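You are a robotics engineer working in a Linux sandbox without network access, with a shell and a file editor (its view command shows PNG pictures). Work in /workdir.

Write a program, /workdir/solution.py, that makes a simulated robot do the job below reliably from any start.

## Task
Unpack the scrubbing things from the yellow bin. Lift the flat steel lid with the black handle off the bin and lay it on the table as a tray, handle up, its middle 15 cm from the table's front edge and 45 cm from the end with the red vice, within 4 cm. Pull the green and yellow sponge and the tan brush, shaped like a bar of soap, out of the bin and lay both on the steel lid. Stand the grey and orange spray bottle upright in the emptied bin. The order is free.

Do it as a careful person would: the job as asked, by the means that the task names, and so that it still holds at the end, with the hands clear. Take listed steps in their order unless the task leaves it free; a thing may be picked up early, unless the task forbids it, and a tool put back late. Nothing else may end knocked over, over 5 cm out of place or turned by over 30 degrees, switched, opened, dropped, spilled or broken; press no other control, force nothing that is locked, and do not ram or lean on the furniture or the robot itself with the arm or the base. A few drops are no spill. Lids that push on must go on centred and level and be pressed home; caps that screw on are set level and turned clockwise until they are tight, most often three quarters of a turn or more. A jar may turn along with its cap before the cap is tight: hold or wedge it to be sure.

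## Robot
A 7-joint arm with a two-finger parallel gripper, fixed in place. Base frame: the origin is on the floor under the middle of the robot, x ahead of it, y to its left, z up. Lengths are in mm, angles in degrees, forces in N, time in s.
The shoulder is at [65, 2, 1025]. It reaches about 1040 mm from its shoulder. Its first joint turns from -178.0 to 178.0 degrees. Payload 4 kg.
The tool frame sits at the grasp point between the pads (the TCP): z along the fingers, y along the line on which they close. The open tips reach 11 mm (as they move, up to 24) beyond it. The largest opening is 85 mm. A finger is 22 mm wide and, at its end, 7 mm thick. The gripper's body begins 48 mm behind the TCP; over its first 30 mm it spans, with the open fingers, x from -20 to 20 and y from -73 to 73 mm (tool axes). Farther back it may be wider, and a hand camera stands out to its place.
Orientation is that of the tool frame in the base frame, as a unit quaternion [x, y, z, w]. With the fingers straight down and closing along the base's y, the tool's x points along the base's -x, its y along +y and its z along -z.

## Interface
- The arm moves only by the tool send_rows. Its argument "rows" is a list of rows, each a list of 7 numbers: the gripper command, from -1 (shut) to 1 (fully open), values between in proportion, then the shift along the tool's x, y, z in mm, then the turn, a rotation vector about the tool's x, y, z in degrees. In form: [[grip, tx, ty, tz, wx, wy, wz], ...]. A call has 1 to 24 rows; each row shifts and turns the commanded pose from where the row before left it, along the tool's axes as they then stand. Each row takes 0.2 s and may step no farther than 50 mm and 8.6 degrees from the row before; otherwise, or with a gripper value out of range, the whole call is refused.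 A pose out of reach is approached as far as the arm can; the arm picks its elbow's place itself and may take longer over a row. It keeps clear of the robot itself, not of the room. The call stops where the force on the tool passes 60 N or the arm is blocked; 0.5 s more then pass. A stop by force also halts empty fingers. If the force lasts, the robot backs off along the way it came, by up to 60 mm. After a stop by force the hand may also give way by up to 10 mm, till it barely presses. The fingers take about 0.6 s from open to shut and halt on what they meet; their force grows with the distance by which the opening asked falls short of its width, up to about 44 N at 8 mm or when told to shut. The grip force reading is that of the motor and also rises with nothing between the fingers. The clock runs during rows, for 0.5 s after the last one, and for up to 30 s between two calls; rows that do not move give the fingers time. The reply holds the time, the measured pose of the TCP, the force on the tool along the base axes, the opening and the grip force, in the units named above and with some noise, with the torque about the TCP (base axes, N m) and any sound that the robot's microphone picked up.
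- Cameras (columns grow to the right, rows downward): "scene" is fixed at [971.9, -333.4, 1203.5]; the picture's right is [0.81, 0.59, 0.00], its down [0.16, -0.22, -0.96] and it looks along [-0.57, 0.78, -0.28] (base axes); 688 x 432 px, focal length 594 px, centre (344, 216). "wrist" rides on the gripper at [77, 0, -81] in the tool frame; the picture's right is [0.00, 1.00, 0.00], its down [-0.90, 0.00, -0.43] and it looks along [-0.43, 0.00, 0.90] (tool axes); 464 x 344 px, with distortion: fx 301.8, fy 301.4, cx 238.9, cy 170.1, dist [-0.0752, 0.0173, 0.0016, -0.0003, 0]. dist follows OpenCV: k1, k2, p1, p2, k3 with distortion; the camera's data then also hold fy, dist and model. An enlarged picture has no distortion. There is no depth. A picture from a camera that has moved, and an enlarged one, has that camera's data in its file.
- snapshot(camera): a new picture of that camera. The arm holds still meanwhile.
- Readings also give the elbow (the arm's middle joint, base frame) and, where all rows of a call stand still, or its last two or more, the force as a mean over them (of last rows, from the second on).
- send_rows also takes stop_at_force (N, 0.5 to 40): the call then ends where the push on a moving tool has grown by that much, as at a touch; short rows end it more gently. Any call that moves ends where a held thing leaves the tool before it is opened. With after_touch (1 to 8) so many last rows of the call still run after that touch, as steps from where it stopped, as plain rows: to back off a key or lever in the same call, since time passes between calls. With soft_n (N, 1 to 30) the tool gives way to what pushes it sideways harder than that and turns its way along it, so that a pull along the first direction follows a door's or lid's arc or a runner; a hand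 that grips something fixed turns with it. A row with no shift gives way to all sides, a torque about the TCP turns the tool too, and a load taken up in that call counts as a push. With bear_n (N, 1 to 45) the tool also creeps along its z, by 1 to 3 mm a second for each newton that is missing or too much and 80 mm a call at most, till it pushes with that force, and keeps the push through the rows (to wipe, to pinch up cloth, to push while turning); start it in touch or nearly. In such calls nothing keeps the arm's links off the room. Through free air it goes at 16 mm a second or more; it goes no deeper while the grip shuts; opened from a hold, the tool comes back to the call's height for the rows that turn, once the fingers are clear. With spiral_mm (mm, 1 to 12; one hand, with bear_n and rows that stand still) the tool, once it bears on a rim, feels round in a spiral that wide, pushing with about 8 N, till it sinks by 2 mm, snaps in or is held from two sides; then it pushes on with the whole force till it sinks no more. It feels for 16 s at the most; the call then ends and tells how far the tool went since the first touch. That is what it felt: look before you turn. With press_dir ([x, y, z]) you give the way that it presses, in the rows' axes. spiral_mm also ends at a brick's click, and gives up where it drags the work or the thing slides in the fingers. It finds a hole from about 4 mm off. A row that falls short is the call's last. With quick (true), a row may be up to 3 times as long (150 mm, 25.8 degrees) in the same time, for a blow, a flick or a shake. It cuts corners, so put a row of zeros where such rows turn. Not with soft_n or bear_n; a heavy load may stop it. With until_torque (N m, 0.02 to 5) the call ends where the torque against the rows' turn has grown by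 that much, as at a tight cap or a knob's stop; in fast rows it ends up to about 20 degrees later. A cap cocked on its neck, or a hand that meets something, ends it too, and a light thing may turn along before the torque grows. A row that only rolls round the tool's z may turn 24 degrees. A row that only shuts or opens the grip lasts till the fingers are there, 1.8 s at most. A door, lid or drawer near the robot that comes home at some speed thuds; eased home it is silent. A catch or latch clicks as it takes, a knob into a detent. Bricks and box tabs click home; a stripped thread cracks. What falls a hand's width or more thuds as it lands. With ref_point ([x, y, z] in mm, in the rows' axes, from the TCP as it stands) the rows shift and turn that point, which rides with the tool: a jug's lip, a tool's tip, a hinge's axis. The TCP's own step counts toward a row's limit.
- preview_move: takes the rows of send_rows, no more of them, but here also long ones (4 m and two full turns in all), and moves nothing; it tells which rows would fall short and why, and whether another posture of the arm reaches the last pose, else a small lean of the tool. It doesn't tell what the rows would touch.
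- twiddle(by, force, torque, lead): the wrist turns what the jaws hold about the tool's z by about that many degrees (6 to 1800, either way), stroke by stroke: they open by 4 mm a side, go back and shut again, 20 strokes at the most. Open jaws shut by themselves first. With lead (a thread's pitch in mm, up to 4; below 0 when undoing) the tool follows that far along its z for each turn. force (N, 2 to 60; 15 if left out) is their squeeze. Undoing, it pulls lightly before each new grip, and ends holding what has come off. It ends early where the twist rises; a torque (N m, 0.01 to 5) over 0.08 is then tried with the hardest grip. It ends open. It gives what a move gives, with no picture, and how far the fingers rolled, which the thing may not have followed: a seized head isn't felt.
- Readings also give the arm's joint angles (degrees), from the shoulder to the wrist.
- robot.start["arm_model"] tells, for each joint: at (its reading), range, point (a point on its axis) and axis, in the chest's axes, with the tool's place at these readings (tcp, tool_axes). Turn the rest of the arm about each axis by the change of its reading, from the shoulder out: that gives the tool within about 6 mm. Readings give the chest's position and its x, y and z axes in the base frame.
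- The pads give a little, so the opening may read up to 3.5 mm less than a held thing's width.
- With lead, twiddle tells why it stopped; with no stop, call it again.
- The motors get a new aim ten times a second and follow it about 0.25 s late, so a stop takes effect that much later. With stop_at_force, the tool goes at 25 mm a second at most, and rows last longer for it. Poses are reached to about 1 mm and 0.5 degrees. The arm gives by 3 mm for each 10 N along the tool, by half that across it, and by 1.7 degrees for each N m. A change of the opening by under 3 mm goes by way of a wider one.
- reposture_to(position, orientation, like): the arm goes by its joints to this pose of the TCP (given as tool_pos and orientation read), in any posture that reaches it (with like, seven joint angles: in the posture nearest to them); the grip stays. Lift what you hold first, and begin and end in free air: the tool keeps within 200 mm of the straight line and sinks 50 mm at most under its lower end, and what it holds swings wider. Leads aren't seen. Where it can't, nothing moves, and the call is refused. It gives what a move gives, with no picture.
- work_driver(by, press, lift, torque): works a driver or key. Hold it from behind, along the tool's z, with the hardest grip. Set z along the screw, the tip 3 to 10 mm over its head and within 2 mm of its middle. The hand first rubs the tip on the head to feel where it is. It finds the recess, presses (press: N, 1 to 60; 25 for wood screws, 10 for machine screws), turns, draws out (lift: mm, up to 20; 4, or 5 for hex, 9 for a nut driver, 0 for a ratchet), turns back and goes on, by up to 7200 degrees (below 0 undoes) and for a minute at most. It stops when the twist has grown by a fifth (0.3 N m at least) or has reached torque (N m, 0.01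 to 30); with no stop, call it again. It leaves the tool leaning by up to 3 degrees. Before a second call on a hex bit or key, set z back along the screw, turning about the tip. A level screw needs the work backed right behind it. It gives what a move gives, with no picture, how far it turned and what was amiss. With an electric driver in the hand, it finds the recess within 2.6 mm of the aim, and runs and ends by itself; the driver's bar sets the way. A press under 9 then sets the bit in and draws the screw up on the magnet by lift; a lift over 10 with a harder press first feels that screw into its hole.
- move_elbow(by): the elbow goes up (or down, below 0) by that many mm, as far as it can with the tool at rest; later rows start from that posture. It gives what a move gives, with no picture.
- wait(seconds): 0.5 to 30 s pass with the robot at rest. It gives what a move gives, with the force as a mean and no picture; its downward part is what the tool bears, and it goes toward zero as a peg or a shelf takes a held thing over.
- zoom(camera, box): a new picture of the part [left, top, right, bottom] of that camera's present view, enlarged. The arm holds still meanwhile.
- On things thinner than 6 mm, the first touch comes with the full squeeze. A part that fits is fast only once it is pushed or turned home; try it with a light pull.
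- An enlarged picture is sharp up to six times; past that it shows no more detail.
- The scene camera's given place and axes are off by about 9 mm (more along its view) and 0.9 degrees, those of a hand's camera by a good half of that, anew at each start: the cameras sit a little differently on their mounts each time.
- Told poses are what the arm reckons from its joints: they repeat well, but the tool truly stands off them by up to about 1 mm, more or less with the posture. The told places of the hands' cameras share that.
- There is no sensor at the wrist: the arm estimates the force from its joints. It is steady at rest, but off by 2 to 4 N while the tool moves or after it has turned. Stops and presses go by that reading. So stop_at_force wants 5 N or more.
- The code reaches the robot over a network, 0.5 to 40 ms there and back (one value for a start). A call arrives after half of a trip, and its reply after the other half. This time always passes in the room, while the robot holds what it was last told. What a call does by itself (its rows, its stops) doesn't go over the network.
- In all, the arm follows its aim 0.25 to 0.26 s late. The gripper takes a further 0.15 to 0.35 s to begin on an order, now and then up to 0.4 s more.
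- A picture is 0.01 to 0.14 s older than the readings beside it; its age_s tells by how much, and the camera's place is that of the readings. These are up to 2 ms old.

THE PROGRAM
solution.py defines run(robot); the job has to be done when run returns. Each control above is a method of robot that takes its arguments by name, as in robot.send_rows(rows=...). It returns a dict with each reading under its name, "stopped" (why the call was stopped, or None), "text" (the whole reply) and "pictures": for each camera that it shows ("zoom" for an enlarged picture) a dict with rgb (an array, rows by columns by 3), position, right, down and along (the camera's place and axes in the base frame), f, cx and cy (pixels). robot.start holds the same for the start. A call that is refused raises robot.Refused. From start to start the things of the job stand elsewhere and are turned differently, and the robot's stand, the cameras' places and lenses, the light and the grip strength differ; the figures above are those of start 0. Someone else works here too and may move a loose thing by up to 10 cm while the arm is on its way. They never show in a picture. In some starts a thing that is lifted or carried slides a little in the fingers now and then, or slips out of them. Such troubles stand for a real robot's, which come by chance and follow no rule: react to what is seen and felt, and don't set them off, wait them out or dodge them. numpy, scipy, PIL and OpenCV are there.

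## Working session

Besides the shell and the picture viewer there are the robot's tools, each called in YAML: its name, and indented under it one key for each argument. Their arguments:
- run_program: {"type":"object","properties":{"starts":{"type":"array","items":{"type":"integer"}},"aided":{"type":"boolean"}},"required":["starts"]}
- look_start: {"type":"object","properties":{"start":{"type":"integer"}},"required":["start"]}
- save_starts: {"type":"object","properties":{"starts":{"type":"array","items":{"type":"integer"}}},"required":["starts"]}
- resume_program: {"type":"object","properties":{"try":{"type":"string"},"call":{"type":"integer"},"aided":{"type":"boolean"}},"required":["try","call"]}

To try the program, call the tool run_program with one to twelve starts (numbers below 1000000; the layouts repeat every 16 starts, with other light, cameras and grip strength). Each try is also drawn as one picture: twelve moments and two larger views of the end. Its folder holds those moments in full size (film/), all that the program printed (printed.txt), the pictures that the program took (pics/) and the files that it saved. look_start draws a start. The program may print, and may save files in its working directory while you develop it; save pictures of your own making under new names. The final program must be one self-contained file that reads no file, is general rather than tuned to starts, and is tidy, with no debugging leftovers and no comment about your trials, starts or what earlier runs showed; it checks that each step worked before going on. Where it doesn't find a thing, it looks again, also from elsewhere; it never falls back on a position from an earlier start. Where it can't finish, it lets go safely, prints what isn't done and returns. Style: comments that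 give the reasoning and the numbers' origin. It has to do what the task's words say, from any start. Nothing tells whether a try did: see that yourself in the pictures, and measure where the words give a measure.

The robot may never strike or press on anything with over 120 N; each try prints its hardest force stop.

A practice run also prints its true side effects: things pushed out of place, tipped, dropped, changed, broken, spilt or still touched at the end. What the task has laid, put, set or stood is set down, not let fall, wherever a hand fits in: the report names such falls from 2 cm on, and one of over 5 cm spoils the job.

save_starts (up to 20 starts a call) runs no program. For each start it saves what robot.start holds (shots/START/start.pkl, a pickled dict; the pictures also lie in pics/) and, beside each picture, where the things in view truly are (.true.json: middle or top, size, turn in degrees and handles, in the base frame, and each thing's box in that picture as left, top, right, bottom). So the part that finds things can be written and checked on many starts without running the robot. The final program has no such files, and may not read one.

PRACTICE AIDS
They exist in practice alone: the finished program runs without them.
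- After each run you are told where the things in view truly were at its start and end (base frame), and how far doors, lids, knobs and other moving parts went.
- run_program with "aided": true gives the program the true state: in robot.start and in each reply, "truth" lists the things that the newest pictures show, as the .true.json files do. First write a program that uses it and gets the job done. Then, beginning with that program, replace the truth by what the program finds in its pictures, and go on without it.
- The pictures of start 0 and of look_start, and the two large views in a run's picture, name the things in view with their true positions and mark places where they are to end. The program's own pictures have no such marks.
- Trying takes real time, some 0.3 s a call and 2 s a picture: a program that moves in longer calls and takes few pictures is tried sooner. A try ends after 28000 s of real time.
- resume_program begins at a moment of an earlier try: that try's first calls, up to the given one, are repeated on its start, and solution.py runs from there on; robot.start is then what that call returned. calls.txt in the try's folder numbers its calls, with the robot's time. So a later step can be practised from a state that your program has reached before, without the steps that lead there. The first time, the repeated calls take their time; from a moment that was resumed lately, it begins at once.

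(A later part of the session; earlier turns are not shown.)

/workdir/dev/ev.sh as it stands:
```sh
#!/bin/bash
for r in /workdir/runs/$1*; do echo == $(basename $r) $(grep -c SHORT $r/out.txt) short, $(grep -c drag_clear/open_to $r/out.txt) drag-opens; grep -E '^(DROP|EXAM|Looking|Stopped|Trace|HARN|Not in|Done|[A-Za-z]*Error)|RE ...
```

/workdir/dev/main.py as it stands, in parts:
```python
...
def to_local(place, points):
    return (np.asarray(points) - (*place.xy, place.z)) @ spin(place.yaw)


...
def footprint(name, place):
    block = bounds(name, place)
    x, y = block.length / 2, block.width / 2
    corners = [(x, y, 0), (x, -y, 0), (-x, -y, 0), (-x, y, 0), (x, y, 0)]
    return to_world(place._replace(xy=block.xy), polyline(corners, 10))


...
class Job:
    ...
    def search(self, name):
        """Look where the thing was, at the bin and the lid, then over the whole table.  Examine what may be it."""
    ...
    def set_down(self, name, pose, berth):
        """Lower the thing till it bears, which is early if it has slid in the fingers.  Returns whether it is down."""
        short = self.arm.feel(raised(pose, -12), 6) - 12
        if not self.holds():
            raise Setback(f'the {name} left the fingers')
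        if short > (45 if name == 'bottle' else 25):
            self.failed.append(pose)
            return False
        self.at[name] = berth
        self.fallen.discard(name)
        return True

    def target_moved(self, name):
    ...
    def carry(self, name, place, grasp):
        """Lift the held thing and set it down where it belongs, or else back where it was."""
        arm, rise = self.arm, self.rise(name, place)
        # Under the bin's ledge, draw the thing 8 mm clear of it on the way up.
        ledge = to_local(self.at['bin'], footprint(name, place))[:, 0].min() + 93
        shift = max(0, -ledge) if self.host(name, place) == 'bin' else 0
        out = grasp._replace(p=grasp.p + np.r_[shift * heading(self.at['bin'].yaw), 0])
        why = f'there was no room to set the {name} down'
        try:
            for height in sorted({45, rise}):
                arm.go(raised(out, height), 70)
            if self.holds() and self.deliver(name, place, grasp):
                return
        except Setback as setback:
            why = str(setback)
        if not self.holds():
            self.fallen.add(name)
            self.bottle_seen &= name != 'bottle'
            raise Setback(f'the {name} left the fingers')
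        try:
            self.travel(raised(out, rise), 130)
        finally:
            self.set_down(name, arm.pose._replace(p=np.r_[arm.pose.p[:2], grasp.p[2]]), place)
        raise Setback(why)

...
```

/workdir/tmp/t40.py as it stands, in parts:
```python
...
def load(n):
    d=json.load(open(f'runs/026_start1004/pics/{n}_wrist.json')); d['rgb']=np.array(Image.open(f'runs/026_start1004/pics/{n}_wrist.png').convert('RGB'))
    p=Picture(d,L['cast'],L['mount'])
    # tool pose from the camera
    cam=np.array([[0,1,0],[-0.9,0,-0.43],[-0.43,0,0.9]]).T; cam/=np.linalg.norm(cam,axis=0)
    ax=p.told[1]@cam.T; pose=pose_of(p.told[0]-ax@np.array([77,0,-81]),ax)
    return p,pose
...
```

```bash
cd /workdir; cp dev/main.py solution.py; python3 - <<'EOF'
import glob,re,numpy as np,pickle
out=[]
for f in sorted(glob.glob('runs/0[23]*/out.txt')):
    txt=open(f).read()
    if 'DROP' in txt or 'HARNESS' in txt or '021_' in f or '022_' in f: continue
    b=re.search(r'locate bin 760 [\d.]+ \(\S+ \S+ z760 y(\S+) .* true \(\[(\S+), (\S+), \S+\], (\S+)\)',txt)
    g=re.search(r'#\d+ t=\S+ carry \[(\S+), (\S+), (8\d\d\.\d)\] F (\[.*?\]) w 3.*\n\s+truth parts brush .* -> \[(\S+), (\S+), (\S+)\] (\S+) (\S+) rel (\[.*\])\n.*carry \[.*?\] F (\[.*?\])',txt)
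    if not(b and g): continue
    yaw=np.radians(float(b[1])); c=np.array([float(b[2]),float(b[3])]); p=np.array([float(g[5]),float(g[6])])
    x=(p-c)@(np.cos(yaw),np.sin(yaw)); y=(p-c)@(-np.sin(yaw),np.cos(yaw))
    out.append((round(x,1),round(y,1),f.split('/')[1],g[10],g[9]))
for o in sorted(out)[:14]: print(*o)
print(len(out), np.median([o[0] for o in out]))
EOF
dev/ev.sh 030 6 | grep -v REFUSED | tr '\n' ' ' | sed 's/==/\n/g' | cut -c1-200; grep -E "carry|truth parts brush" runs/030_start404/out.txt | sed -n 8,24p | cut -c1-150;  grep -E "carry|truth parts brush" runs/030_start415/out.txt | sed -n 8,20p | cut -c1-150
```

```text
-46.9 -0.3 025_start212 [  2.   3. -14.] 0
-46.8 0.4 029_start402 [  3.   3. -13.] 0
-46.2 2.3 030_start415 [ -4.   3. -12.] 0
-46.0 -0.9 025_start225 [  2.   1. -13.] 0
-46.0 -0.3 030_start413 [ 5. -5. -9.] 0
-46.0 0.3 030_start420 [  2.   4. -13.] 0
-46.0 1.1 029_start405 [ -4.   3. -13.] 0
-45.6 -0.1 020_start107 [  5.  -4. -12.] 0
-45.5 -0.5 023_start200 [ -2.   1. -14.] 1
-45.4 1.9 030_start418 [ -3.  -3. -12.] 0
-45.3 -1.2 029_start403 [  6.  -6. -14.] 1
-45.3 -0.5 030_start421 [ -7.   6. -13.] 0
-45.3 0.2 025_start211 [  4.  -5. -12.] 0
-45.2 -2.3 023_start203 [  8.  -4. -12.] 0
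43 -44.7

 030_start404 0 short, 0 drag-opens Done 
 030_start411 0 short, 0 drag-opens Done 
 030_start412 0 short, 0 drag-opens Done 
 030_start413 0 short, 0 drag-opens Done 
 030_start414 2 short, 0 drag-opens Done 
 030_start415 0 short, 0 drag-opens   E0 brush (376 537 z770 y126 p2 r174) true (376, 536, 781, -54.0, 0) Done 
 030_start416 0 short, 0 drag-opens Done 
 030_start417 2 short, 0 drag-opens Done 
 030_start418 0 short, 0 drag-opens Done 
 030_start419 0 short, 0 drag-opens Done 
 030_start420 0 short, 0 drag-opens Done 
 030_start421 0 short, 0 drag-opens Done 
  #70 t=188.4 carry [531.4, 451.2, 838.3] F [-0.3, 0.3, -3.0] w 35.9 23.7 [ 56  51  26  72 -30  52  32] E1288  
      truth parts brush [537.0, 459.0, 781.0] -> [530.0, 452.0, 827.0] -125.0 0 rel [ -1.   1. -11.]
  #71 t=191.3 carry [531.3, 450.8, 949.0] F [1.3, 1.2, -3.4] w 35.9 23.8 [ 56  44  30  63 -26  66  28] E1322  
      truth parts brush [530.0, 452.0, 827.0] -> [530.0, 451.0, 937.0] -125.0 0 rel [ -1.   0. -12.]
  #72 t=196.1 carry/deliver/travel [531.5, 449.9, 1008.8] F [-0.6, -0.9, -3.2] w 35.9 24.2 [ 55  42  30  56 -25  75  25] E1334  
      truth parts brush [530.0, 451.0, 937.0] -> [531.0, 450.0, 997.0] -125.0 0 rel [ -0.   0. -12.]
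  #73 t=198.6 carry/deliver/travel [377.3, 537.7, 1009.3] F [0.8, -0.1, -0.6] w 35.9 24.0 [ 65  39  19  60 -21  74  49] E1352  
      truth parts brush [531.0, 450.0, 997.0] -> [376.0, 538.0, 993.0] -85.0 2 rel [ -1.   0. -16.]
  #74 t=201.7 carry/deliver/travel [225.3, 625.9, 892.3] F [3.2, -1.3, -0.7] w 35.9 23.9 [ 73  49   7  60 -18  67  73] E1298  
      truth parts brush [376.0, 538.0, 993.0] -> [225.0, 626.0, 876.0] -45.0 2 rel [ -0.   0. -16.]
  #75 pic 23 carry/deliver/target_moved
  #76 t=209.0 carry/deliver/set_down/feel [225.2, 626.4, 799.3] F [0.1, 2.3, 0.7] w 35.9 24.0 [ 73  56   7  65 -20  56  76] E1261 stopped in row 24: t
      truth parts brush [225.0, 626.0, 876.0] -> [225.0, 626.0, 783.0] -45.0 0 rel [ -0.  -0. -16.]
  #77 t=210.1 carry/deliver/set_down/feel [225.3, 625.4, 798.9] F [1.2, -1.5, -1.2] w 35.9 23.9 [ 73  55   6  66 -20  55  76] E1264 stopped in row 3: 
  #99 t=258.0 carry [486.1, 377.5, 841.0] F [2.2, -1.7, -2.0] w 40.3 4.6 [ 53  51  15  68  -3  69 -82] E1289  
  #100 t=260.9 carry [486.6, 377.6, 954.9] F [0.3, -2.8, -2.3] w 40.3 4.2 [ 52  45  15  58  -2  85 -81] E1320  
  #101 t=265.2 carry/deliver/travel [486.5, 377.7, 1015.5] F [1.5, -2.5, -2.2] w 40.3 4.4 [ 52  44  16  49  -2  94 -80] E1327  
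  #70 t=188.4 carry [375.6, 519.4, 898.0] F [-0.9, -0.6, -1.8] w 0.0 23.5 [ 46  48 -14  62  -3  70  90] E1304 stopped in row 8: the held thing left th
      truth parts brush [371.0, 523.0, 827.0] -> [376.0, 536.0, 781.0] -54.0 0 rel [   0.   17. -117.]
      truth parts brush [376.0, 536.0, 781.0] -> [379.0, 538.0, 781.0] -79.0 0 rel [ -3.  13. -23.]
  #104 t=283.7 carry [390.1, 518.9, 849.9] F [-1.4, 0.1, -1.7] w 36.0 33.0 [50 47 -7 74 -3 53 48] E1312  
      truth parts brush [379.0, 538.0, 781.0] -> [387.0, 532.0, 826.0] -79.0 0 rel [ -3.  13. -24.]
  #105 t=286.4 carry [390.0, 519.7, 959.0] F [-0.9, 0.3, -2.6] w 36.0 33.7 [50 41 -7 64 -3 68 46] E1343  
      truth parts brush [387.0, 532.0, 826.0] -> [388.0, 533.0, 936.0] -80.0 0 rel [ -2.  13. -23.]
  #106 t=291.1 carry/deliver/travel [390.1, 519.3, 989.5] F [-0.1, 0.1, -3.4] w 36.0 33.9 [50 40 -7 60 -3 73 46] E1348  
      truth parts brush [388.0, 533.0, 936.0] -> [388.0, 532.0, 966.0] -80.0 0 rel [ -2.  13. -24.]
  #107 t=293.2 carry/deliver/travel [302.5, 613.4, 988.5] F [0.4, -0.8, -0.8] w 36.0 33.8 [ 60  48 -11  45   0  81  51] E1306  
      truth parts brush [388.0, 532.0, 966.0] -> [296.0, 625.0, 965.0] -62.0 1 rel [ -6.  12. -24.]
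  #108 t=295.9 carry/deliver/travel [216.6, 705.6, 894.9] F [1.1, -0.2, -1.4] w 36.0 33.0 [ 70  64 -14  29   2  81  60] E1210  
      truth parts brush [296.0, 625.0, 965.0] -> [207.0, 715.0, 870.0] -45.0 1 rel [-10.   9. -25.]
```

```bash
cd /workdir; python3 - <<'EOF'
s = open('dev/main.py').read()
def rep(a, b):
    global s
    assert s.count(a) == 1, (s.count(a), a)
    s = s.replace(a, b)
rep("""        # Under the bin's ledge, draw the thing 8 mm clear of it on the way up.
        ledge = to_local(self.at['bin'], footprint(name, place))[:, 0].min() + 93
""", """        # The bin's ledge begins 101 mm behind its middle; on the way up, draw the thing 14 mm clear of it.
        ledge = to_local(self.at['bin'], footprint(name, place))[:, 0].min() + 101 - 14
""")
rep("""        if short > (45 if name == 'bottle' else 25):
            self.failed.append(pose)
            return False
        self.at[name] = berth
        self.fallen.discard(name)
        return True
""", """        early = short - (45 if name == 'bottle' else 25)  # so far it can slide down the pads and still be held
        if early <= 0:
            self.fallen.discard(name)
        else:
            self.failed.append(pose)
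            if early > self.grip.droop:  # something is in the way
                return False
            self.fallen.add(name)  # it dangled and may topple once it is let go, so it will be taken again
        self.at[name] = berth
        return True
""")
open('dev/main.py','w').write(s)
EOF
sed -n 66,74p runs/029_start404/calls.txt; grep -n -E "#(6[6-9]|7[01]) " runs/029_start404/out.txt | cut -c1-120; grep -E "locate bottle|GOAL|front edge" runs/029_start404/out.txt | head; python3 -c "
import pickle;L=pickle.load(open('runs/029_start404/log.pkl','rb'));print(L['cast'].tolist(),L['mount'].tolist()); print(L['log'][22]['last']['orientation'], L['log'][22]['last']['tool_pos'])"
```

```text
66 163.2 s send_rows
67 165.2 s send_rows
68 166.3 s send_rows
69 168.2 s send_rows
70 171.0 s send_rows
71 175.9 s send_rows
72 178.7 s send_rows
73 178.7 s snapshot
74 184.5 s send_rows
95:  #66 t=163.2 take/feel [538.7, 465.5, 793.5] F [-0.8, 0.1, -0.3] w 52.5 0.1 [ 55  56  25  69 -31  50  32] E1256  
96:  #67 t=165.2 take/open_to [538.8, 465.5, 793.6] F [-0.7, 0.5, -1.1] w 35.9 23.6 [ 55  56  25  69 -31  50  32] E1257 
97:  #68 t=166.3 take/open_to [538.8, 465.5, 793.6] F [-0.6, 0.4, -1.1] w 35.9 23.2 [ 55  56  25  69 -31  50  32] E1257 
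98:  #69 t=168.2 carry [531.9, 456.5, 838.4] F [-0.7, -0.3, -1.3] w 35.9 24.0 [ 56  52  27  70 -30  54  31] E1282  
100:  #70 t=171.0 carry [532.8, 456.1, 948.7] F [-1.7, -1.1, -0.9] w 35.9 24.2 [ 56  45  28  61 -26  68  27] E1317  
102:  #71 t=175.9 carry/deliver/travel [376.0, 545.0, 948.1] F [2.2, -0.1, -0.5] w 35.9 23.6 [ 66  42  20  65 -22  68  5
    front edge (np.float64(782.0279655456543), Place(xy=array([393.5, 311.1]), z=760, yaw=np.float64(44.37121508136618), pitch=0, roll=0))
    front edge (np.float64(727.1909637451172), Place(xy=array([395.7, 313.2]), z=760, yaw=np.float64(44.87121508136618), pitch=0, roll=0))
    locate bottle 760 0.00 None true ([711.0, 265.0, 872.0], -146.0)
    locate bottle 760 0.50 (704 259 z760 y35 p0 r0) true ([711.0, 265.0, 872.0], -146.0)
    locate bottle 760 0.50 (707 259 z760 y30 p0 r0) true ([711.0, 265.0, 872.0], -146.0)
    locate bottle 760 0.06 (344 675 z760 y103 p0 r0) true ([711.0, 265.0, 872.0], -146.0)
    locate bottle 760 0.06 (303 674 z760 y304 p0 r0) true ([711.0, 265.0, 872.0], -146.0)
    locate bottle 762 0.41 (703 258 z762 y36 p0 r0) true ([711.0, 265.0, 872.0], -146.0)
GOAL [257.4 664.7] true [261. 658.]
[1.0180722891566265, 1.0, 0.9161676646706587] [-0.10992801237369926, 0.026429988040638966, 5.277844674329078, -0.13363598849844519, -0.31344526468893197, -0.1982250771723386]
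[0.881, 0.463, 0.087, -0.044] [539.3, 465.0, 830.5]
```

```bash
cd /workdir && ls && ls dev && ls runs | tail -20 && wc -l dev/main.py && diff dev/main.py dev/main_030.py; cat dev/build.sh; cat dev/tail.py
```

```text
dev
pics
runs
shots
solution.py
start0
tmp
a1.py
base.py
build.sh
drop.py
drop_old.py
e1.py
e2.py
e3.py
ev.sh
main.py
main_013.py
main_014.py
main_019.py
main_020.py
main_023.py
main_025.py
main_025b.py
main_029.py
main_030.py
mont.py
p1.py
sh.py
sum.py
t1.py
tail.py
v1.py
029_start404
029_start405
029_start406
029_start407
029_start408
029_start409
029_start410
029_start411
030_start404
030_start411
030_start412
030_start413
030_start414
030_start415
030_start416
030_start417
030_start418
030_start419
030_start420
030_start421
1477 dev/main.py
1300,1303c1300
<         early = short - (45 if name == 'bottle' else 25)  # so far it can slide down the pads and still be held
<         if early <= 0:
<             self.fallen.discard(name)
<         else:
---
>         if short > (45 if name == 'bottle' else 25):
1305,1307c1302
<             if early > self.grip.droop:  # something is in the way
<                 return False
<             self.fallen.add(name)  # it dangled and may topple once it is let go, so it will be taken again
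---
>             return False
1308a1304
>         self.fallen.discard(name)
1341,1342c1337,1338
<         # The bin's ledge begins 101 mm behind its middle; on the way up, draw the thing 14 mm clear of it.
<         ledge = to_local(self.at['bin'], footprint(name, place))[:, 0].min() + 101 - 14
---
>         # Under the bin's ledge, draw the thing 8 mm clear of it on the way up.
>         ledge = to_local(self.at['bin'], footprint(name, place))[:, 0].min() + 93
#!/bin/bash
cd /workdir
if [ "$1" = clean ]; then cp dev/main.py solution.py; else cat dev/main.py dev/tail.py > solution.py; fi
if [ "$1" = drop ]; then echo "SEED = $2; DROPS = dict($3)" >> solution.py; cat dev/drop.py >> solution.py; fi
python3 -c "import ast;ast.parse(open('/workdir/solution.py').read())" && wc -l solution.py


# ======================= development logging (not part of the final program)
import pickle, sys, time, traceback
_run = run
TN = {'lid': 'bath lid', 'brush': 'parts brush', 'bottle': 'degreaser spray', 'bin': 'parts bin', 'sponge': 'sponge'}
class Spy:
    def __init__(s, robot):
        s.r = robot; s.start = robot.start; s.Refused = robot.Refused; s.truth = {}; s.exams = []; s.log = []; s.n = 0; s.last = robot.start; s.note(robot.start)
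    def note(s, r):
        for t in r.get('truth') or []:
            old = s.truth.get(t['name']); s.truth[t['name']] = t
            if old and t['name'] in TN.values() and (np.abs(np.subtract(old['centre'], t['centre'])).max() > 1 or old.get('tilt') != t.get('tilt')):
                print('      truth', t['name'], old['centre'], '->', t['centre'], t.get('yaw'), t.get('tilt'), 'rel', np.round(np.subtract(t['centre'], s.last['tool_pos'])))
    def who(s): return '/'.join(f.name for f in traceback.extract_stack()[:-2] if f.name not in ('_run_module_as_main', '_run_code', 'survey', 'in_place', 'close_look', 'transfer', 'run', '<module>', 'work', 'send', 'move', 'go', 'inner', 'picture', 'searches', 'one_round', '<genexpr>', 'get_to', 'views', '<lambda>'))[-60:]
    def send_rows(s, **k):
        r = s.last = s.r.send_rows(**k); s.n += 1
        print('  #%d t=%.1f' % (s.n, r['time_s']), s.who(), r['tool_pos'], 'F', r['contact_force'], 'w', r['gripper_width'], r['finger_force'], np.round(r['joint angles']).astype(int), 'E%d' % r['elbow'][2], r['stopped'] or '', r.get('sound') or r.get('sounds') or '')
        s.note(r); return r
    def move_elbow(s, **k):
        r = s.last = s.r.move_elbow(**k); s.n += 1
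        print('  #%d ELBOW' % s.n, r['tool_pos'], np.round(r['joint angles']).astype(int), r['stopped'] or ''); s.note(r); return r
    def reposture_to(s, **k):
        try: r = s.last = s.r.reposture_to(**k)
        except s.Refused as e: print('  REFUSED', e); raise
        s.n += 1; print('  #%d REPOSTURE t=%.1f' % (s.n, r['time_s']), r['tool_pos'], np.round(r['joint angles']).astype(int), 'E%d' % r['elbow'][2], r['stopped'] or ''); s.note(r); return r
    def snapshot(s, **k):
        r = s.r.snapshot(**k); s.n += 1; s.note(r)
        print('  #%d pic %d' % (s.n, len(s.log)), s.who())
        s.log.append(dict(name=str(len(s.log)), who=s.who(), pic=r['pictures'][k['camera']], last={a: v for a, v in s.last.items() if a not in ('pictures', 'truth')}, truth=dict(s.truth)))
        return r
def fp(p): return p and '(%.0f %.0f z%.0f y%.0f p%.0f r%.0f)' % (*p.xy, *p[1:])
def _trace(name, show):
    f = globals()[name]
    def inner(*a, **k):
        r = f(*a, **k); show(a, k, r); return r
    globals()[name] = inner
def run(robot):
    real = sys.stdout; sys.stdout = open('out.txt', 'w', buffering=1); np.set_printoptions(precision=1, suppress=True, linewidth=200)
    spy = Spy(robot); jobs = []
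    def loc(a, k, r):
        t = spy.truth.get(TN[a[0]])
        print('    locate', a[0], a[2], '%.2f' % r[0], r[1] and fp(r[1]), 'true', t and (t['centre'], t.get('yaw')))
    _trace('locate', loc)
    _trace('settle', lambda a, k, r: a[3:] == ((4, 2, 1),) and print('    still %.2f' % r[0], to_local(a[1], np.r_[r[1].xy, a[1].z]), round(float(r[1].yaw - a[1].yaw), 1)))
    _trace('fit_plate', lambda a, k, r: len(a[2]) > 7 and print('    calibrate %.2f' % r[0], r[1], np.array2string(r[2], precision=2)))
    _trace('refine', lambda a, k, r: (k or a[3:] == (True,)) and print('    free', a[0], '%.2f' % r[0], fp(r[1])))
    _ex = Job.examine
    def examine(self, name, rough):
        n = len(spy.log); r = _ex(self, name, rough); t = spy.truth.get(TN[name]); spy.exams.append((name, rough, n, len(spy.log), dict(self.at)))
        print('EXAM', name, fp(rough), r and fp(self.at[name]), 'true', t and (*map(int, t['centre']), t.get('yaw'), t.get('tilt')))
        return r
    Job.examine = examine
    _move = Arm.move
    def move(self, goal, *a, **k):
        r = _move(self, goal, *a, **k); q = self.pose
        if not r and (distance(goal.p, q.p) > 5 or abs(wrap(np.subtract(goal[1:], q[1:]))).max() > 2.5): print('  SHORT', goal.p, np.array(goal[1:]), q.p, np.array(q[1:]), np.round(self.state['joint angles']), self.state['text'].split('elbow')[-1][22:260].replace('\n', ' '))
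        return r
    Arm.move = move
    _te = table_edge
    _trace('table_edge', lambda a, k, r: len(a[4]) < 40 and print('    end edge', r))
    _trace('front_edge', lambda a, k, r: print('    front edge', r))
    init = Job.__init__
    def inner(self, r): init(self, r); jobs.append(self)
    Job.__init__ = inner
    try: _run(spy)
    except Exception: traceback.print_exc(file=sys.stdout)
    finally:
        j = jobs[0]; T = spy.truth
        g = np.array(T['vice jaw']['centre'][:2]) + (361, -148) if 'vice jaw' in T else np.array(T['table front strip']['top'][:2]) + (-290, 318) if 'table front strip' in T else None
        print('GOAL', j.goal and j.goal.xy, 'true', g)
        pickle.dump(dict(exams=[(n, tuple(r), a, b, {k: tuple(v) for k, v in at.items()}) for n, r, a, b, at in spy.exams], log=spy.log, cast=j.cast, mount=j.mount, scene=robot.start['pictures']['scene']), open('log.pkl', 'wb'))
        sys.stdout = real
        print(''.join(l[:110].rstrip() + '\n' for l in open('out.txt') if not l.startswith(('  ', 'EXAM', 'DROP')))[-200:])
```

```bash
cd /workdir && sed -n 1,500p dev/main.py
```

```text
"""Unpack the yellow bin: lid onto the table, brush and sponge onto the lid, bottle into the bin.

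The work goes in rounds.  Each round looks at the things afresh and moves the first one that
is not where it belongs, so the same look checks the step before and notices whatever has
slipped or been moved.  Lengths are in mm, angles in degrees, forces in N.
"""
from collections import Counter, namedtuple
from contextlib import suppress
from itertools import product, takewhile

import cv2
import numpy as np
from scipy.optimize import least_squares, minimize
from scipy.spatial.transform import Rotation

UP = np.array([0., 0., 1.])
TABLE = 760                      # height of the table top
RIM, FLOOR = 125, 4              # heights of the bin's rim and of its inner floor
FROM_FRONT, FROM_END = 150, 450  # where the task wants the lid's middle
SWING = TABLE + 340              # for moves by the joints: the bottle's 225, the tips' 24, 50 of sag and a margin

# Where a thing is: its middle on the plan, the height of its lowest point, the heading of its x axis and,
# if it has fallen, how it is tipped about its y and x axes.
Place = namedtuple('Place', 'xy z yaw pitch roll', defaults=(0, 0))
# A tool pose: the TCP, the heading of the tool's x, the fingers' lean toward it, their roll about it.
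Pose = namedtuple('Pose', 'p yaw lean roll', defaults=(0,))
# An obstacle: an upright column on a rectangle.
Block = namedtuple('Block', 'xy yaw length width top')


class Setback(Exception):
    """A step did not go as planned; the things have to be looked at again."""


# ---------------------------------------------------------------- geometry

def wrap(angle):
    return (angle + 180) % 360 - 180


def heading(angle):
    return np.array([np.cos(np.radians(angle)), np.sin(np.radians(angle))])


def bearing(vector):
    return np.degrees(np.arctan2(vector[1], vector[0]))


def distance(a, b):
    return np.linalg.norm(np.subtract(a, b))


def spin(yaw):
    c, s = heading(yaw)
    return np.array([[c, -s, 0], [s, c, 0], [0, 0, 1]])


def to_world(place, points):
    return np.asarray(points) @ spin(place.yaw).T + (*place.xy, place.z)


def to_local(place, points):
    return (np.asarray(points) - (*place.xy, place.z)) @ spin(place.yaw)


def tool_axes(pose):
    (c, s), (a, b) = heading(pose.roll), heading(pose.lean)
    return spin(pose.yaw) @ np.array([[a, 0, b], [-s * b, -c, s * a], [c * b, -s, -c * a]])


def pose_of(p, axes):
    return Pose(p, wrap(bearing(axes[:, 1]) + 90), bearing((-axes[2, 2], axes[2, 0])),
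                -np.degrees(np.arcsin(np.clip(axes[2, 1], -1, 1))))


def on_tool(pose, points):
    return pose.p + np.asarray(points) @ tool_axes(pose).T


def raised(pose, by):
    return pose._replace(p=pose.p + by * UP)


def backed(pose, by):
    return pose._replace(p=on_tool(pose, (0, 0, -by)))


def polyline(corners, step=6):
    corners = np.array(corners, float)
    return np.vstack([np.linspace(a, b, int(distance(a, b) / step) + 2) for a, b in zip(corners, corners[1:])])


def prism(x0, x1, width, z0, z1, radius=0, y=0):
    """The corners of an upright box whose standing edges are rounded."""
    arc = radius * np.array([heading(a) for a in range(0, 360, 30)])
    plan = np.vstack([(x, y + side * (width / 2 - radius)) + arc
                      for x in (x0 + radius, x1 - radius) for side in (-1, 1)])
    plan = cv2.convexHull(plan.astype('f4'))[:, 0]
    return np.vstack([np.c_[plan, np.full(len(plan), z)] for z in (z0, z1)])


def slab(width, *outline):
    """The corners of a flat solid with that outline in x and z."""
    return np.array([(x, side * width / 2, z) for x, z in outline for side in (-1, 1)])


def gaps(points, block):
    """How far each point is from the block; below 0 inside it."""
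    out = abs((points[..., :2] - block.xy) @ spin(block.yaw)[:2, :2]) - (block.length / 2, block.width / 2)
    x, y, z = out[..., 0], out[..., 1], points[..., 2] - block.top
    outside = np.sqrt(np.maximum(x, 0) ** 2 + np.maximum(y, 0) ** 2 + np.maximum(z, 0) ** 2)
    return outside + np.minimum(np.maximum(np.maximum(x, y), z), 0)


def clearances(points, blocks):
    return np.array([gaps(points, block).min() for block in blocks] or [1e3])


# ---------------------------------------------------------------- the things and the hand

# size:    length, width and height of what it stands on and takes up
# columns: its solid parts, as (x, y, length, width, height)
# body:    its bulk, as a convex solid
# parts:   its coloured parts, as convex solids
# marks:   colour, x and z of the spots from which a search starts
# period:  the turn after which it looks the same
# sure:    the outline agreement (1 is perfect) from which a match is believed
# All sizes are the things' own, in their own axes.
Thing = namedtuple('Thing', 'size columns body parts marks period sure')
THINGS = {
    'lid': Thing((262, 168, 3), [(0, 0, 262, 168, 3), (0, 0, 86, 10, 31)], prism(-131, 131, 168, 0, 3),
                 [('black', prism(-36, 36, 7, 23, 30, 3)), ('black', prism(-42, -35, 7, 3, 25, 3)),
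                  ('black', prism(35, 42, 7, 3, 25, 3))], [('black', 0, 22)], 180, 0.6),
    # x points to the low front wall; the back wall has a ledge that juts inward.
    'bin': Thing((235, 150, RIM), [(0, 73, 235, 4, RIM), (0, -73, 235, 4, RIM), (114, 68, 5, 14, RIM),
                                   (114, -68, 5, 14, RIM), (-109, 0, 17, 150, RIM), (114, 0, 7, 150, 69)],
                 prism(-118, 117, 150, 0, RIM),
                 [('yellow', prism(-113, 115, 144, 0, 69)), ('yellow', prism(-118, -101, 148, 69, RIM)),
                  ('yellow', prism(-118, 117, 4, 69, RIM, y=72)), ('yellow', prism(-118, 117, 4, 69, RIM, y=-72))],
                 [('yellow', 0, 100)], 360, 0.5),
    'brush': Thing((95, 36, 34), [(0, 0, 95, 36, 34)], prism(-47, 47, 36, 0, 34, 12),
                   [('tan', prism(-47, 47, 35, 15, 33, 12)), ('bristly', prism(-41, 41, 28, 1, 15, 6))],
                   [('tan', 0, 24)], 180, 0.5),
    'sponge': Thing((90, 60, 32), [(0, 0, 90, 60, 32)], prism(-45, 45, 60, 0, 32, 8),
                    [('green', prism(-45, 45, 60, 25, 31, 8)), ('yellow', prism(-45, 45, 60, 0, 25, 8))],
                    [('green', 0, 28), ('yellow', 0, 12)], 180, 0.5),
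    # The origin is on the neck's axis and x points along the nozzle.  Parts: collar, stem, nozzle,
    # the trigger's two limbs, head, its tail, neck, shoulder.
    'bottle': Thing((86, 52, 225), [(0, 0, 86, 52, 125), (9, 0, 96, 34, 225)], prism(-43, 43, 52, 0, 88, 25),
                    [('orange', prism(-16, 16, 32, 165, 183, 16)), ('orange', prism(-10, 10, 20, 183, 195, 10)),
                     ('orange', prism(42, 55, 17, 204, 221)),
                     ('orange', slab(13, (30, 201), (37, 202), (44, 178), (39, 178))),
                     ('orange', slab(13, (39, 178), (44, 178), (42, 157), (38, 157))),
                     ('white', slab(23, (-27, 222), (41, 224), (41, 204), (10, 196), (-20, 194))),
                     ('white', slab(23, (-27, 222), (-32, 216), (-39, 186), (-34, 183), (-20, 194))),
                     ('grey', prism(-13, 13, 26, 138, 165, 13)),
                     ('grey', np.vstack([prism(-40, 40, 50, 72, 88, 24), prism(-14, 14, 28, 137, 138, 14)]))],
                    [('orange', 49, 213), ('orange', 0, 176)], 360, 0.3),
}
HULLS = {name: np.vstack([thing.body] + [points for _, points in thing.parts]) for name, thing in THINGS.items()}
SCRUBBERS = ('brush', 'sponge')
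ORDER = ('lid', *SCRUBBERS, 'bottle')
# The (pitch, roll) from which the search for a fallen thing starts; a fit makes up the 25 degrees between them.
TIPS = {'bin': [(0, 0)], 'lid': list(product((-35, 0, 35), (-45, 0, 45))),
        'bottle': list(product((-60, -30, 0, 30, 60), range(-90, 91, 30))),
        **dict.fromkeys(SCRUBBERS, list(product((-45, 0, 45), (0, 90, 180, -90))))}

# How each is held: the opening on the way to it, the opening asked when shut, the least and the most that the
# opening reads with it in the grip.  The pads give by up to 3.5 mm, and the sponge is squeezed by a quarter.
# droop is how much lower it can come to hang: a scrubber that slides may dangle by its end, 90 long instead of 35.
Grip = namedtuple('Grip', 'open shut least most droop')
GRIPS = {'lid': Grip(34, 0, 4, 14, 0), 'brush': Grip(52, 0, 28, 41, 55), 'sponge': Grip(76, 38, 30, 63, 55),
         'bottle': Grip(70, 0, 19, 36, 0)}


def tipped(place):
    return bool(place.pitch or place.roll)


def frame(name, place):
    """The thing's origin and axes."""
    (a, b), (c, s) = heading(place.pitch), heading(place.roll)
    axes = spin(place.yaw) @ np.array([[a, b * s, b * c], [0, c, -s], [-b, a * s, a * c]])
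    x, y = place.xy - axes[:2, 2] * THINGS[name].size[2] / 2
    return np.array([x, y, place.z - (HULLS[name] @ axes[2]).min()]), axes


def on_thing(name, place, points):
    origin, axes = frame(name, place)
    return origin + np.asarray(points) @ axes.T


def anchored(name, mark, point, *angles):
    """The place in which the thing, turned by those angles, has its mark at the point."""
    shift = point - on_thing(name, Place(np.zeros(2), 0, *angles), mark)
    return Place(shift[:2], shift[2], *angles)


def flattened(place):
    """The place with the thing lying on its nearest flat side."""
    return place._replace(pitch=0, roll=wrap(90 * round(place.roll / 90)))


def moved(name, pose, old, new):
    """Where a hand that holds the thing goes with it from the old place to the new."""
    (start, before), (end, after) = frame(name, old), frame(name, new)
    turn = after @ before.T
    return pose_of(end + turn @ (pose.p - start), turn @ tool_axes(pose))


def bounds(name, place):
    """The block that the thing takes up."""
    if not tipped(place):
        return Block(place.xy, place.yaw, *THINGS[name].size[:2], place.z + THINGS[name].size[2])
    points = to_local(place, on_thing(name, place, HULLS[name]))
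    low, high = points.min(0), points.max(0)
    return Block(to_world(place, (low + high) / 2)[:2], place.yaw, *(high - low)[:2], place.z + high[2])


def columns(name, place):
    if tipped(place):
        return [bounds(name, place)]
    return [Block(to_world(place, (x, y, 0))[:2], place.yaw, length, width, place.z + height)
            for x, y, length, width, height in THINGS[name].columns]


def footprint(name, place):
    block = bounds(name, place)
    x, y = block.length / 2, block.width / 2
    corners = [(x, y, 0), (x, -y, 0), (-x, -y, 0), (-x, y, 0), (x, y, 0)]
    return to_world(place._replace(xy=block.xy), polyline(corners, 10))


def as_held(name, place, grasp):
    """The place into which the closing pads bring a light thing: square to them and midway between them."""
    if name not in SCRUBBERS:
        return place
    along = heading(grasp.yaw)
    return Place(grasp.p[:2] + along * ((place.xy - grasp.p[:2]) @ along), place.z,
                 place.yaw + wrap(2 * (grasp.yaw - place.yaw)) / 2, place.pitch, flattened(place).roll)


def grip_for(name, place):
    """A thing that has fallen is less well known, and may show the fingers another side."""
    grip = GRIPS[name]
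    if not tipped(place):
        return grip
    if name not in SCRUBBERS:
        return grip._replace(open=46, most=grip.most + 8)
    share = bounds(name, flattened(place)).width / THINGS[name].size[1]
    return grip._replace(open=min(85, bounds(name, place).width + 24), shut=grip.shut * share,
                         least=grip.least * share, most=grip.most + 8)


def inset(points, name, place):
    """How far the outermost of the points lies inside that thing's outline on the plan."""
    return (np.array(THINGS[name].size[:2]) / 2 - abs(to_local(place, points)[..., :2])).min()


def tip_reach(opening):
    """The tips stand 11 mm past the TCP when open and swing out to 24 mm as they shut."""
    return 24 - 13 * (opening / 85) ** 2.4


def tips_at(point, opening, *angles):
    """The pose that has the fingertips centred over the point, and their lowest corner level with it."""
    pose, reach = Pose(np.zeros(3), *angles), tip_reach(opening)
    tips = on_tool(pose, np.array(list(product((-11, 11), (-opening / 2 - 7, opening / 2 + 7), [reach]))))
    return pose._replace(p=point - np.r_[tips.mean(0)[:2], tips[:, 2].min()])


def hand_points(opening):
    """Points on the hand, in tool axes: fingers and the gap that they sweep, knuckles, fittings, wrist."""
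    tip, half = tip_reach(opening), opening / 2
    finger = polyline([(0, tip), (half + 7, tip), (half + 13, tip - 20), (half + 13, tip - 36)])
    knuckles = polyline([(half + 13, tip - 36), (half + 31, tip - 42), (68, -78), (68, -88)])
    fittings = [(13, [(38, -112), (66, -91), (90, -80), (99, -104)]), (18, [(-36, -82), (-56, -82), (-56, -122)]),
                (45, [(38, -140), (76, -140), (76, -165)])]
    points = [(x, y, z) for x in (-11, 0, 11) for y, z in finger]
    points += [(x, y, z) for x in (-18, 0, 18) for y, z in knuckles]
    points += [(x, y, z) for y, outline in fittings for x, z in polyline(outline)]
    points += [(*heading(a) * (39 if z > -170 else 47), z) for z in range(-100, -320, -35) for a in range(0, 181, 30)]
    return np.vstack([points, np.multiply(points, (1, -1, 1))])


def finger_solids(opening):
    """Convex solids that enclose, with 4 mm to spare, what the wrist camera sees of the fingers."""
    tip, half = tip_reach(opening) + 4, opening / 2 - 4
    finger = [(half, tip), (half + 15, tip), (half + 21, tip - 24), (half + 21, tip - 46), (half, tip - 46)]
    knuckle = [(half, tip - 38), (half + 39, tip - 40), (72, -70), (8, -70)]
    return [np.array([(x, side * y, z) for x in (-depth, depth) for y, z in outline])
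            for side in (-1, 1) for depth, outline in ((15, finger), (22, knuckle))]


# ---------------------------------------------------------------- seeing

# Hue, its spread, least and most saturation, once the table top is balanced to grey.  The brush
# has a hue of about 31, the bottle's plastic 35 and the bin 46; the limits lie halfway between.
COLOURS = {'yellow': (54, 15.5, 0.2, 2), 'tan': (26, 12, 0.16, 0.64), 'orange': (28, 13, 0.42, 2),
           'green': (135, 45, 0.2, 2), 'red': (0, 14, 0.42, 2)}


def tint(pixels):
    """The usual tint of those pixels that are neither dark nor washed out."""
    pixels = pixels.reshape(-1, 3).astype(float)
    pixels = pixels[(pixels.min(1) > 50) & (pixels.max(1) < 245)]
    return np.median(pixels / pixels[:, 1:2], axis=0)


class Picture:
    """A picture with its camera's geometry, and a mask of the pixels that show the work freely."""

    def __init__(self, shot, cast, mount=np.zeros(6)):
        self.raw = shot['rgb']
        self.told = np.array(shot['position']), np.array([shot['right'], shot['down'], shot['along']]).T
        self.lens = np.array([[shot['f'], 0, shot['cx']], [0, shot.get('fy', shot['f']), shot['cy']], [0, 0, 1.]])
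        self.dist = np.array(shot.get('dist', np.zeros(5)), float)
        self.free = np.ones(self.raw.shape[:2], 'f4')
        self.balance(cast)
        self.remount(mount)

    def balance(self, cast):
        self.rgb, self.maps = (self.raw / cast / 255).astype('f4'), {}

    def remount(self, mount):
        """Correct the told camera pose by a shift and a turn in the camera's own axes."""
        p, axes = self.told
        self.p = p + axes @ mount[:3]
        self.axes = axes @ Rotation.from_rotvec(mount[3:], degrees=True).as_matrix()

    def project(self, points):
        q = (points - self.p) @ self.axes
        # The lens model holds near the picture only; points far off it are just kept outside.
        x, y = (np.clip(q[..., i] / np.maximum(q[..., 2], 1), -1.6, 1.6) for i in (0, 1))
        k1, k2, p1, p2, k3 = self.dist
        r = x * x + y * y
        gain = 1 + r * (k1 + r * (k2 + r * k3)) + 2 * (p1 * y + p2 * x)
        return np.stack([x * gain + p2 * r, y * gain + p1 * r], -1) * self.lens.diagonal()[:2] + self.lens[:2, 2]

    def rays(self, pixels):
        flat = cv2.undistortPoints(np.array(pixels, float).reshape(-1, 1, 2), self.lens, self.dist)[:, 0]
        return np.c_[flat, np.ones(len(flat))] @ self.axes.T

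    def on_plane(self, pixels, point, normal=UP):
        """Where the pixels' rays come down on the plane through the point."""
        rays = self.rays(pixels)
        return self.p + rays * ((point - self.p) @ normal) / np.minimum(rays @ normal, -1e-3)[:, None]

    def sample(self, image, grid):
        return cv2.remap(image, self.project(grid).astype('f4'), None, cv2.INTER_LINEAR)

    def hide(self, solid):
        cv2.fillConvexPoly(self.free, cv2.convexHull(self.project(solid).astype('i4')), 0)

    def hide_walls(self, bin_place, point):
        """Hide those faces of the bin's walls that stand between the camera and the point."""
        eye, there = to_local(bin_place, [self.p, point])
        rays = self.rays(np.indices(self.free.shape)[::-1].reshape(2, -1).T) @ spin(bin_place.yaw)
        for axis, at, top in ((0, -118, RIM), (0, -98, RIM), (0, 112, 72), (1, -69, RIM), (1, 69, RIM),
                              (1, -76, RIM), (1, 76, RIM)):
            if (eye[axis] - at) * (there[axis] - at) < 0:
                far = (at - eye[axis]) / (rays[:, axis] + 1e-9)
                x, y, z = (eye + far[:, None] * rays).T
                self.free[((far > 0) & (abs(x) < 121) & (abs(y) < 78) & (z < top)).reshape(self.free.shape)] = 0

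    def colour(self, name):
        """For each pixel, from -1 (surely not) to 1 (surely), whether it has that colour."""
        if name not in self.maps:
            hue, saturation, value = cv2.split(cv2.cvtColor(cv2.GaussianBlur(self.rgb, (0, 0), 0.8), cv2.COLOR_RGB2HSV))
            red, _, blue = cv2.split(cv2.GaussianBlur(self.rgb, (0, 0), 1.2))
            # The bottle's plastic is 7 to 10 % bluer than the wood, the floor only 3 to 4 %.
            bluer = (blue - red) / (value + 0.02)
            cool = (bluer - 0.04) / 0.03
            light = value / np.percentile(value, 70)
            if name == 'black':  # at most half as light as what is round it, and thinner than a shadow: under 16 mm
                width = int(16 * self.lens[0, 0] / max(self.p[2] - TABLE - RIM - 30, 110)) | 1
                around = cv2.morphologyEx(value, cv2.MORPH_CLOSE, np.ones((width, width)))
                tests = [(0.65 - value / (around + 1e-3)) / 0.15, -self.colour('green')]
            elif name == 'bristly':  # light and dark within a few pixels, which a plain edge is not
                most, least = (cv2.morphologyEx(value, way, np.ones((7, 7)))
                               for way in (cv2.MORPH_CLOSE, cv2.MORPH_OPEN))
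                tests = [(cv2.blur(1 - least / (most + 1e-3), (5, 5)) - 0.09) / 0.05, -self.colour('tan')]
            elif name == 'white':
                tests = [np.maximum(cool, (self.raw.min(2) - 240.) / 8), (light - 0.58) / 0.1]
            elif name == 'grey':
                tests = [cool + 0.3, (0.44 - abs(light - 0.66)) / 0.1, (0.3 - saturation) / 0.05]
            elif name == 'wood':
                tests = [-bluer / 0.06, (0.25 - saturation) / 0.05, (light - 0.35) / 0.1]
            else:
                middle, spread, least, most = COLOURS[name]
                tests = [(spread - abs(wrap(hue - middle))) / 4, (saturation - least) / 0.08,
                         (most - saturation) / 0.08, (value - 0.06) / 0.04]
            self.maps[name] = np.clip(np.min(tests, axis=0), -1, 1).astype('f4')
        return self.maps[name]

    def blobs(self, colour, z):
        """The patches of a colour, if they lie at height z: (area in mm2, xy), the largest first."""
        mask = (self.colour(colour) * self.free > 0).astype('u1')
        mask = cv2.morphologyEx(mask, cv2.MORPH_OPEN, np.ones((2, 2)))  # parts patches joined by a mere fringe
        count, _, stats, middles = cv2.connectedComponentsWithStats(mask)
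        if count < 2:
            return []
        points = self.on_plane(middles[1:], z * UP)
        areas = stats[1:, cv2.CC_STAT_AREA] * ((points - self.p) @ self.axes[:, 2] / self.lens[0, 0]) ** 2
        return [(areas[i], points[i, :2]) for i in np.argsort(-areas) if distance(points[i], self.p) < 2500]

    def outline_match(self, name, place, band):
        """Draw the thing, and test a band of pixels on both sides of each colour's outline.

        Returns the weight that agrees less that which does not, the weight in view, and all of it.
        """
        origin, axes = frame(name, place)
        # Far parts first; the sparse bristles hide nothing.
        solids = sorted(((colour, origin + points @ axes.T) for colour, points in THINGS[name].parts),
                        key=lambda solid: (solid[0] != 'bristly', -distance(solid[1].mean(0), self.p)))
        drawn = [(colour, self.project(points)) for colour, points in solids]
        pixels = np.vstack([points for _, points in drawn]).astype(int)
        low, high = pixels.min(0) - 2 * band, pixels.max(0) + 2 * band
        if (high < 0).any() or (low > self.free.shape[::-1]).any():
            return np.zeros(3)
        hulls = [(colour, cv2.convexHull(((points - low) * 16).astype('i4'))) for colour, points in drawn]

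        def crop(image):
            return cv2.warpAffine(image, np.c_[np.eye(2), -low], tuple(high - low), flags=cv2.INTER_NEAREST)

        total, free = np.zeros(3), crop(self.free)
        for wanted in {colour for colour, _ in hulls}:
            mask = np.zeros(free.shape, 'u1')
            for colour, hull in hulls:
                cv2.fillConvexPoly(mask, hull, 255 * (colour == wanted), cv2.LINE_AA, 4)
            mask, seen = mask.astype('f4') / 255, crop(self.colour(wanted))
            # Narrow shadows look like bristles, so these have less say.
            weight = (mask - cv2.blur(mask, (2 * band + 1, 2 * band + 1))) * (0.35 if wanted == 'bristly' else 1)
            # The sponge's yellow has no outline against the bin's.
            if not (name == 'sponge' and wanted == 'yellow' and (np.minimum(weight, 0) * seen).sum() < 0):
                total += (weight * free * seen).sum(), abs(weight * free).sum(), abs(weight).sum()
        return total

    def share_in_view(self, name, place):
        _, in_view, whole = self.outline_match(name, place, 6)
        return in_view / (whole + 1)


def agreement(name, place, pictures, band=6):
    """How well the outlines agree, up to 1.  A match that is partly hidden counts for less."""
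    match, in_view, whole = np.sum([picture.outline_match(name, place, band) for picture in pictures], axis=0)
    return match / (np.sqrt(in_view * whole) + 10)


def settle(name, place, pictures, steps=(8, 4, 2, 1, 0.5)):
    """Shift and turn the place, in ever smaller steps, till the outlines agree best."""
    lever = max(abs(points[:, 0]).max() for _, points in THINGS[name].parts)
    for step in steps:
        band = int(max(6, 1.5 * step))
        best = agreement(name, place, pictures, band)
        for _ in range(12):
            tries = [place._replace(xy=place.xy + step * heading(place.yaw + a)) for a in range(0, 360, 90)]
            tries += [place._replace(yaw=place.yaw + np.degrees(side * step / lever)) for side in (-1, 1)]
            scores = [agreement(name, tried, pictures, band) for tried in tries]
            if max(scores) <= best:
                break
            best, place = max(scores), tries[np.argmax(scores)]
    return best, place


def settle_freely(name, place, pictures):
    """Let the height and the tilt vary too.  That takes pictures from several sides."""
    middle = THINGS[name].parts[0][1].mean(0)
    x = np.r_[on_thing(name, place, middle), place[2:]]

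    def place_at(x):
        free = anchored(name, middle, x[:3], *x[3:])
        return free._replace(z=max(free.z, TABLE))

    for step, band in ((12, 12), (6, 6), (3, 6)):
        simplex = x + step * np.vstack([np.zeros(6), np.diag((1, 1, 1, 1, 1, 1.5))])
        fit = minimize(lambda x: -agreement(name, place_at(x), pictures, band), x, method='Nelder-Mead',
                       options=dict(initial_simplex=simplex, maxfev=150))
        x = fit.x
    return -fit.fun, place_at(np.r_[x[:3], wrap(x[3:])])


def best_first(scored):
    return sorted(scored, key=lambda entry: -entry[0])


def refine(name, place, pictures, free=False):
    """The best match near the place: (score, place)."""
    if name != 'lid':
        return (settle_freely if free else settle)(name, place, pictures)
    # A cable can look like the handle, but has no plate round it.
    if not free:
        return fit_plate(pictures, place, LEVEL)[:2]
    _, place = settle_freely(name, place, pictures)
    bar = on_thing(name, place, (0, 0, 26))  # the thin handle says little about the roll round it
    rolled = [anchored(name, (0, 0, 26), bar, place.yaw, place.pitch, place.roll + by) for by in range(-24, 25, 6)]
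    return best_first(fit_plate(pictures, start, ASLANT)[:2] for start in rolled)[0]


def truly_aslant(name, free, flat):
```

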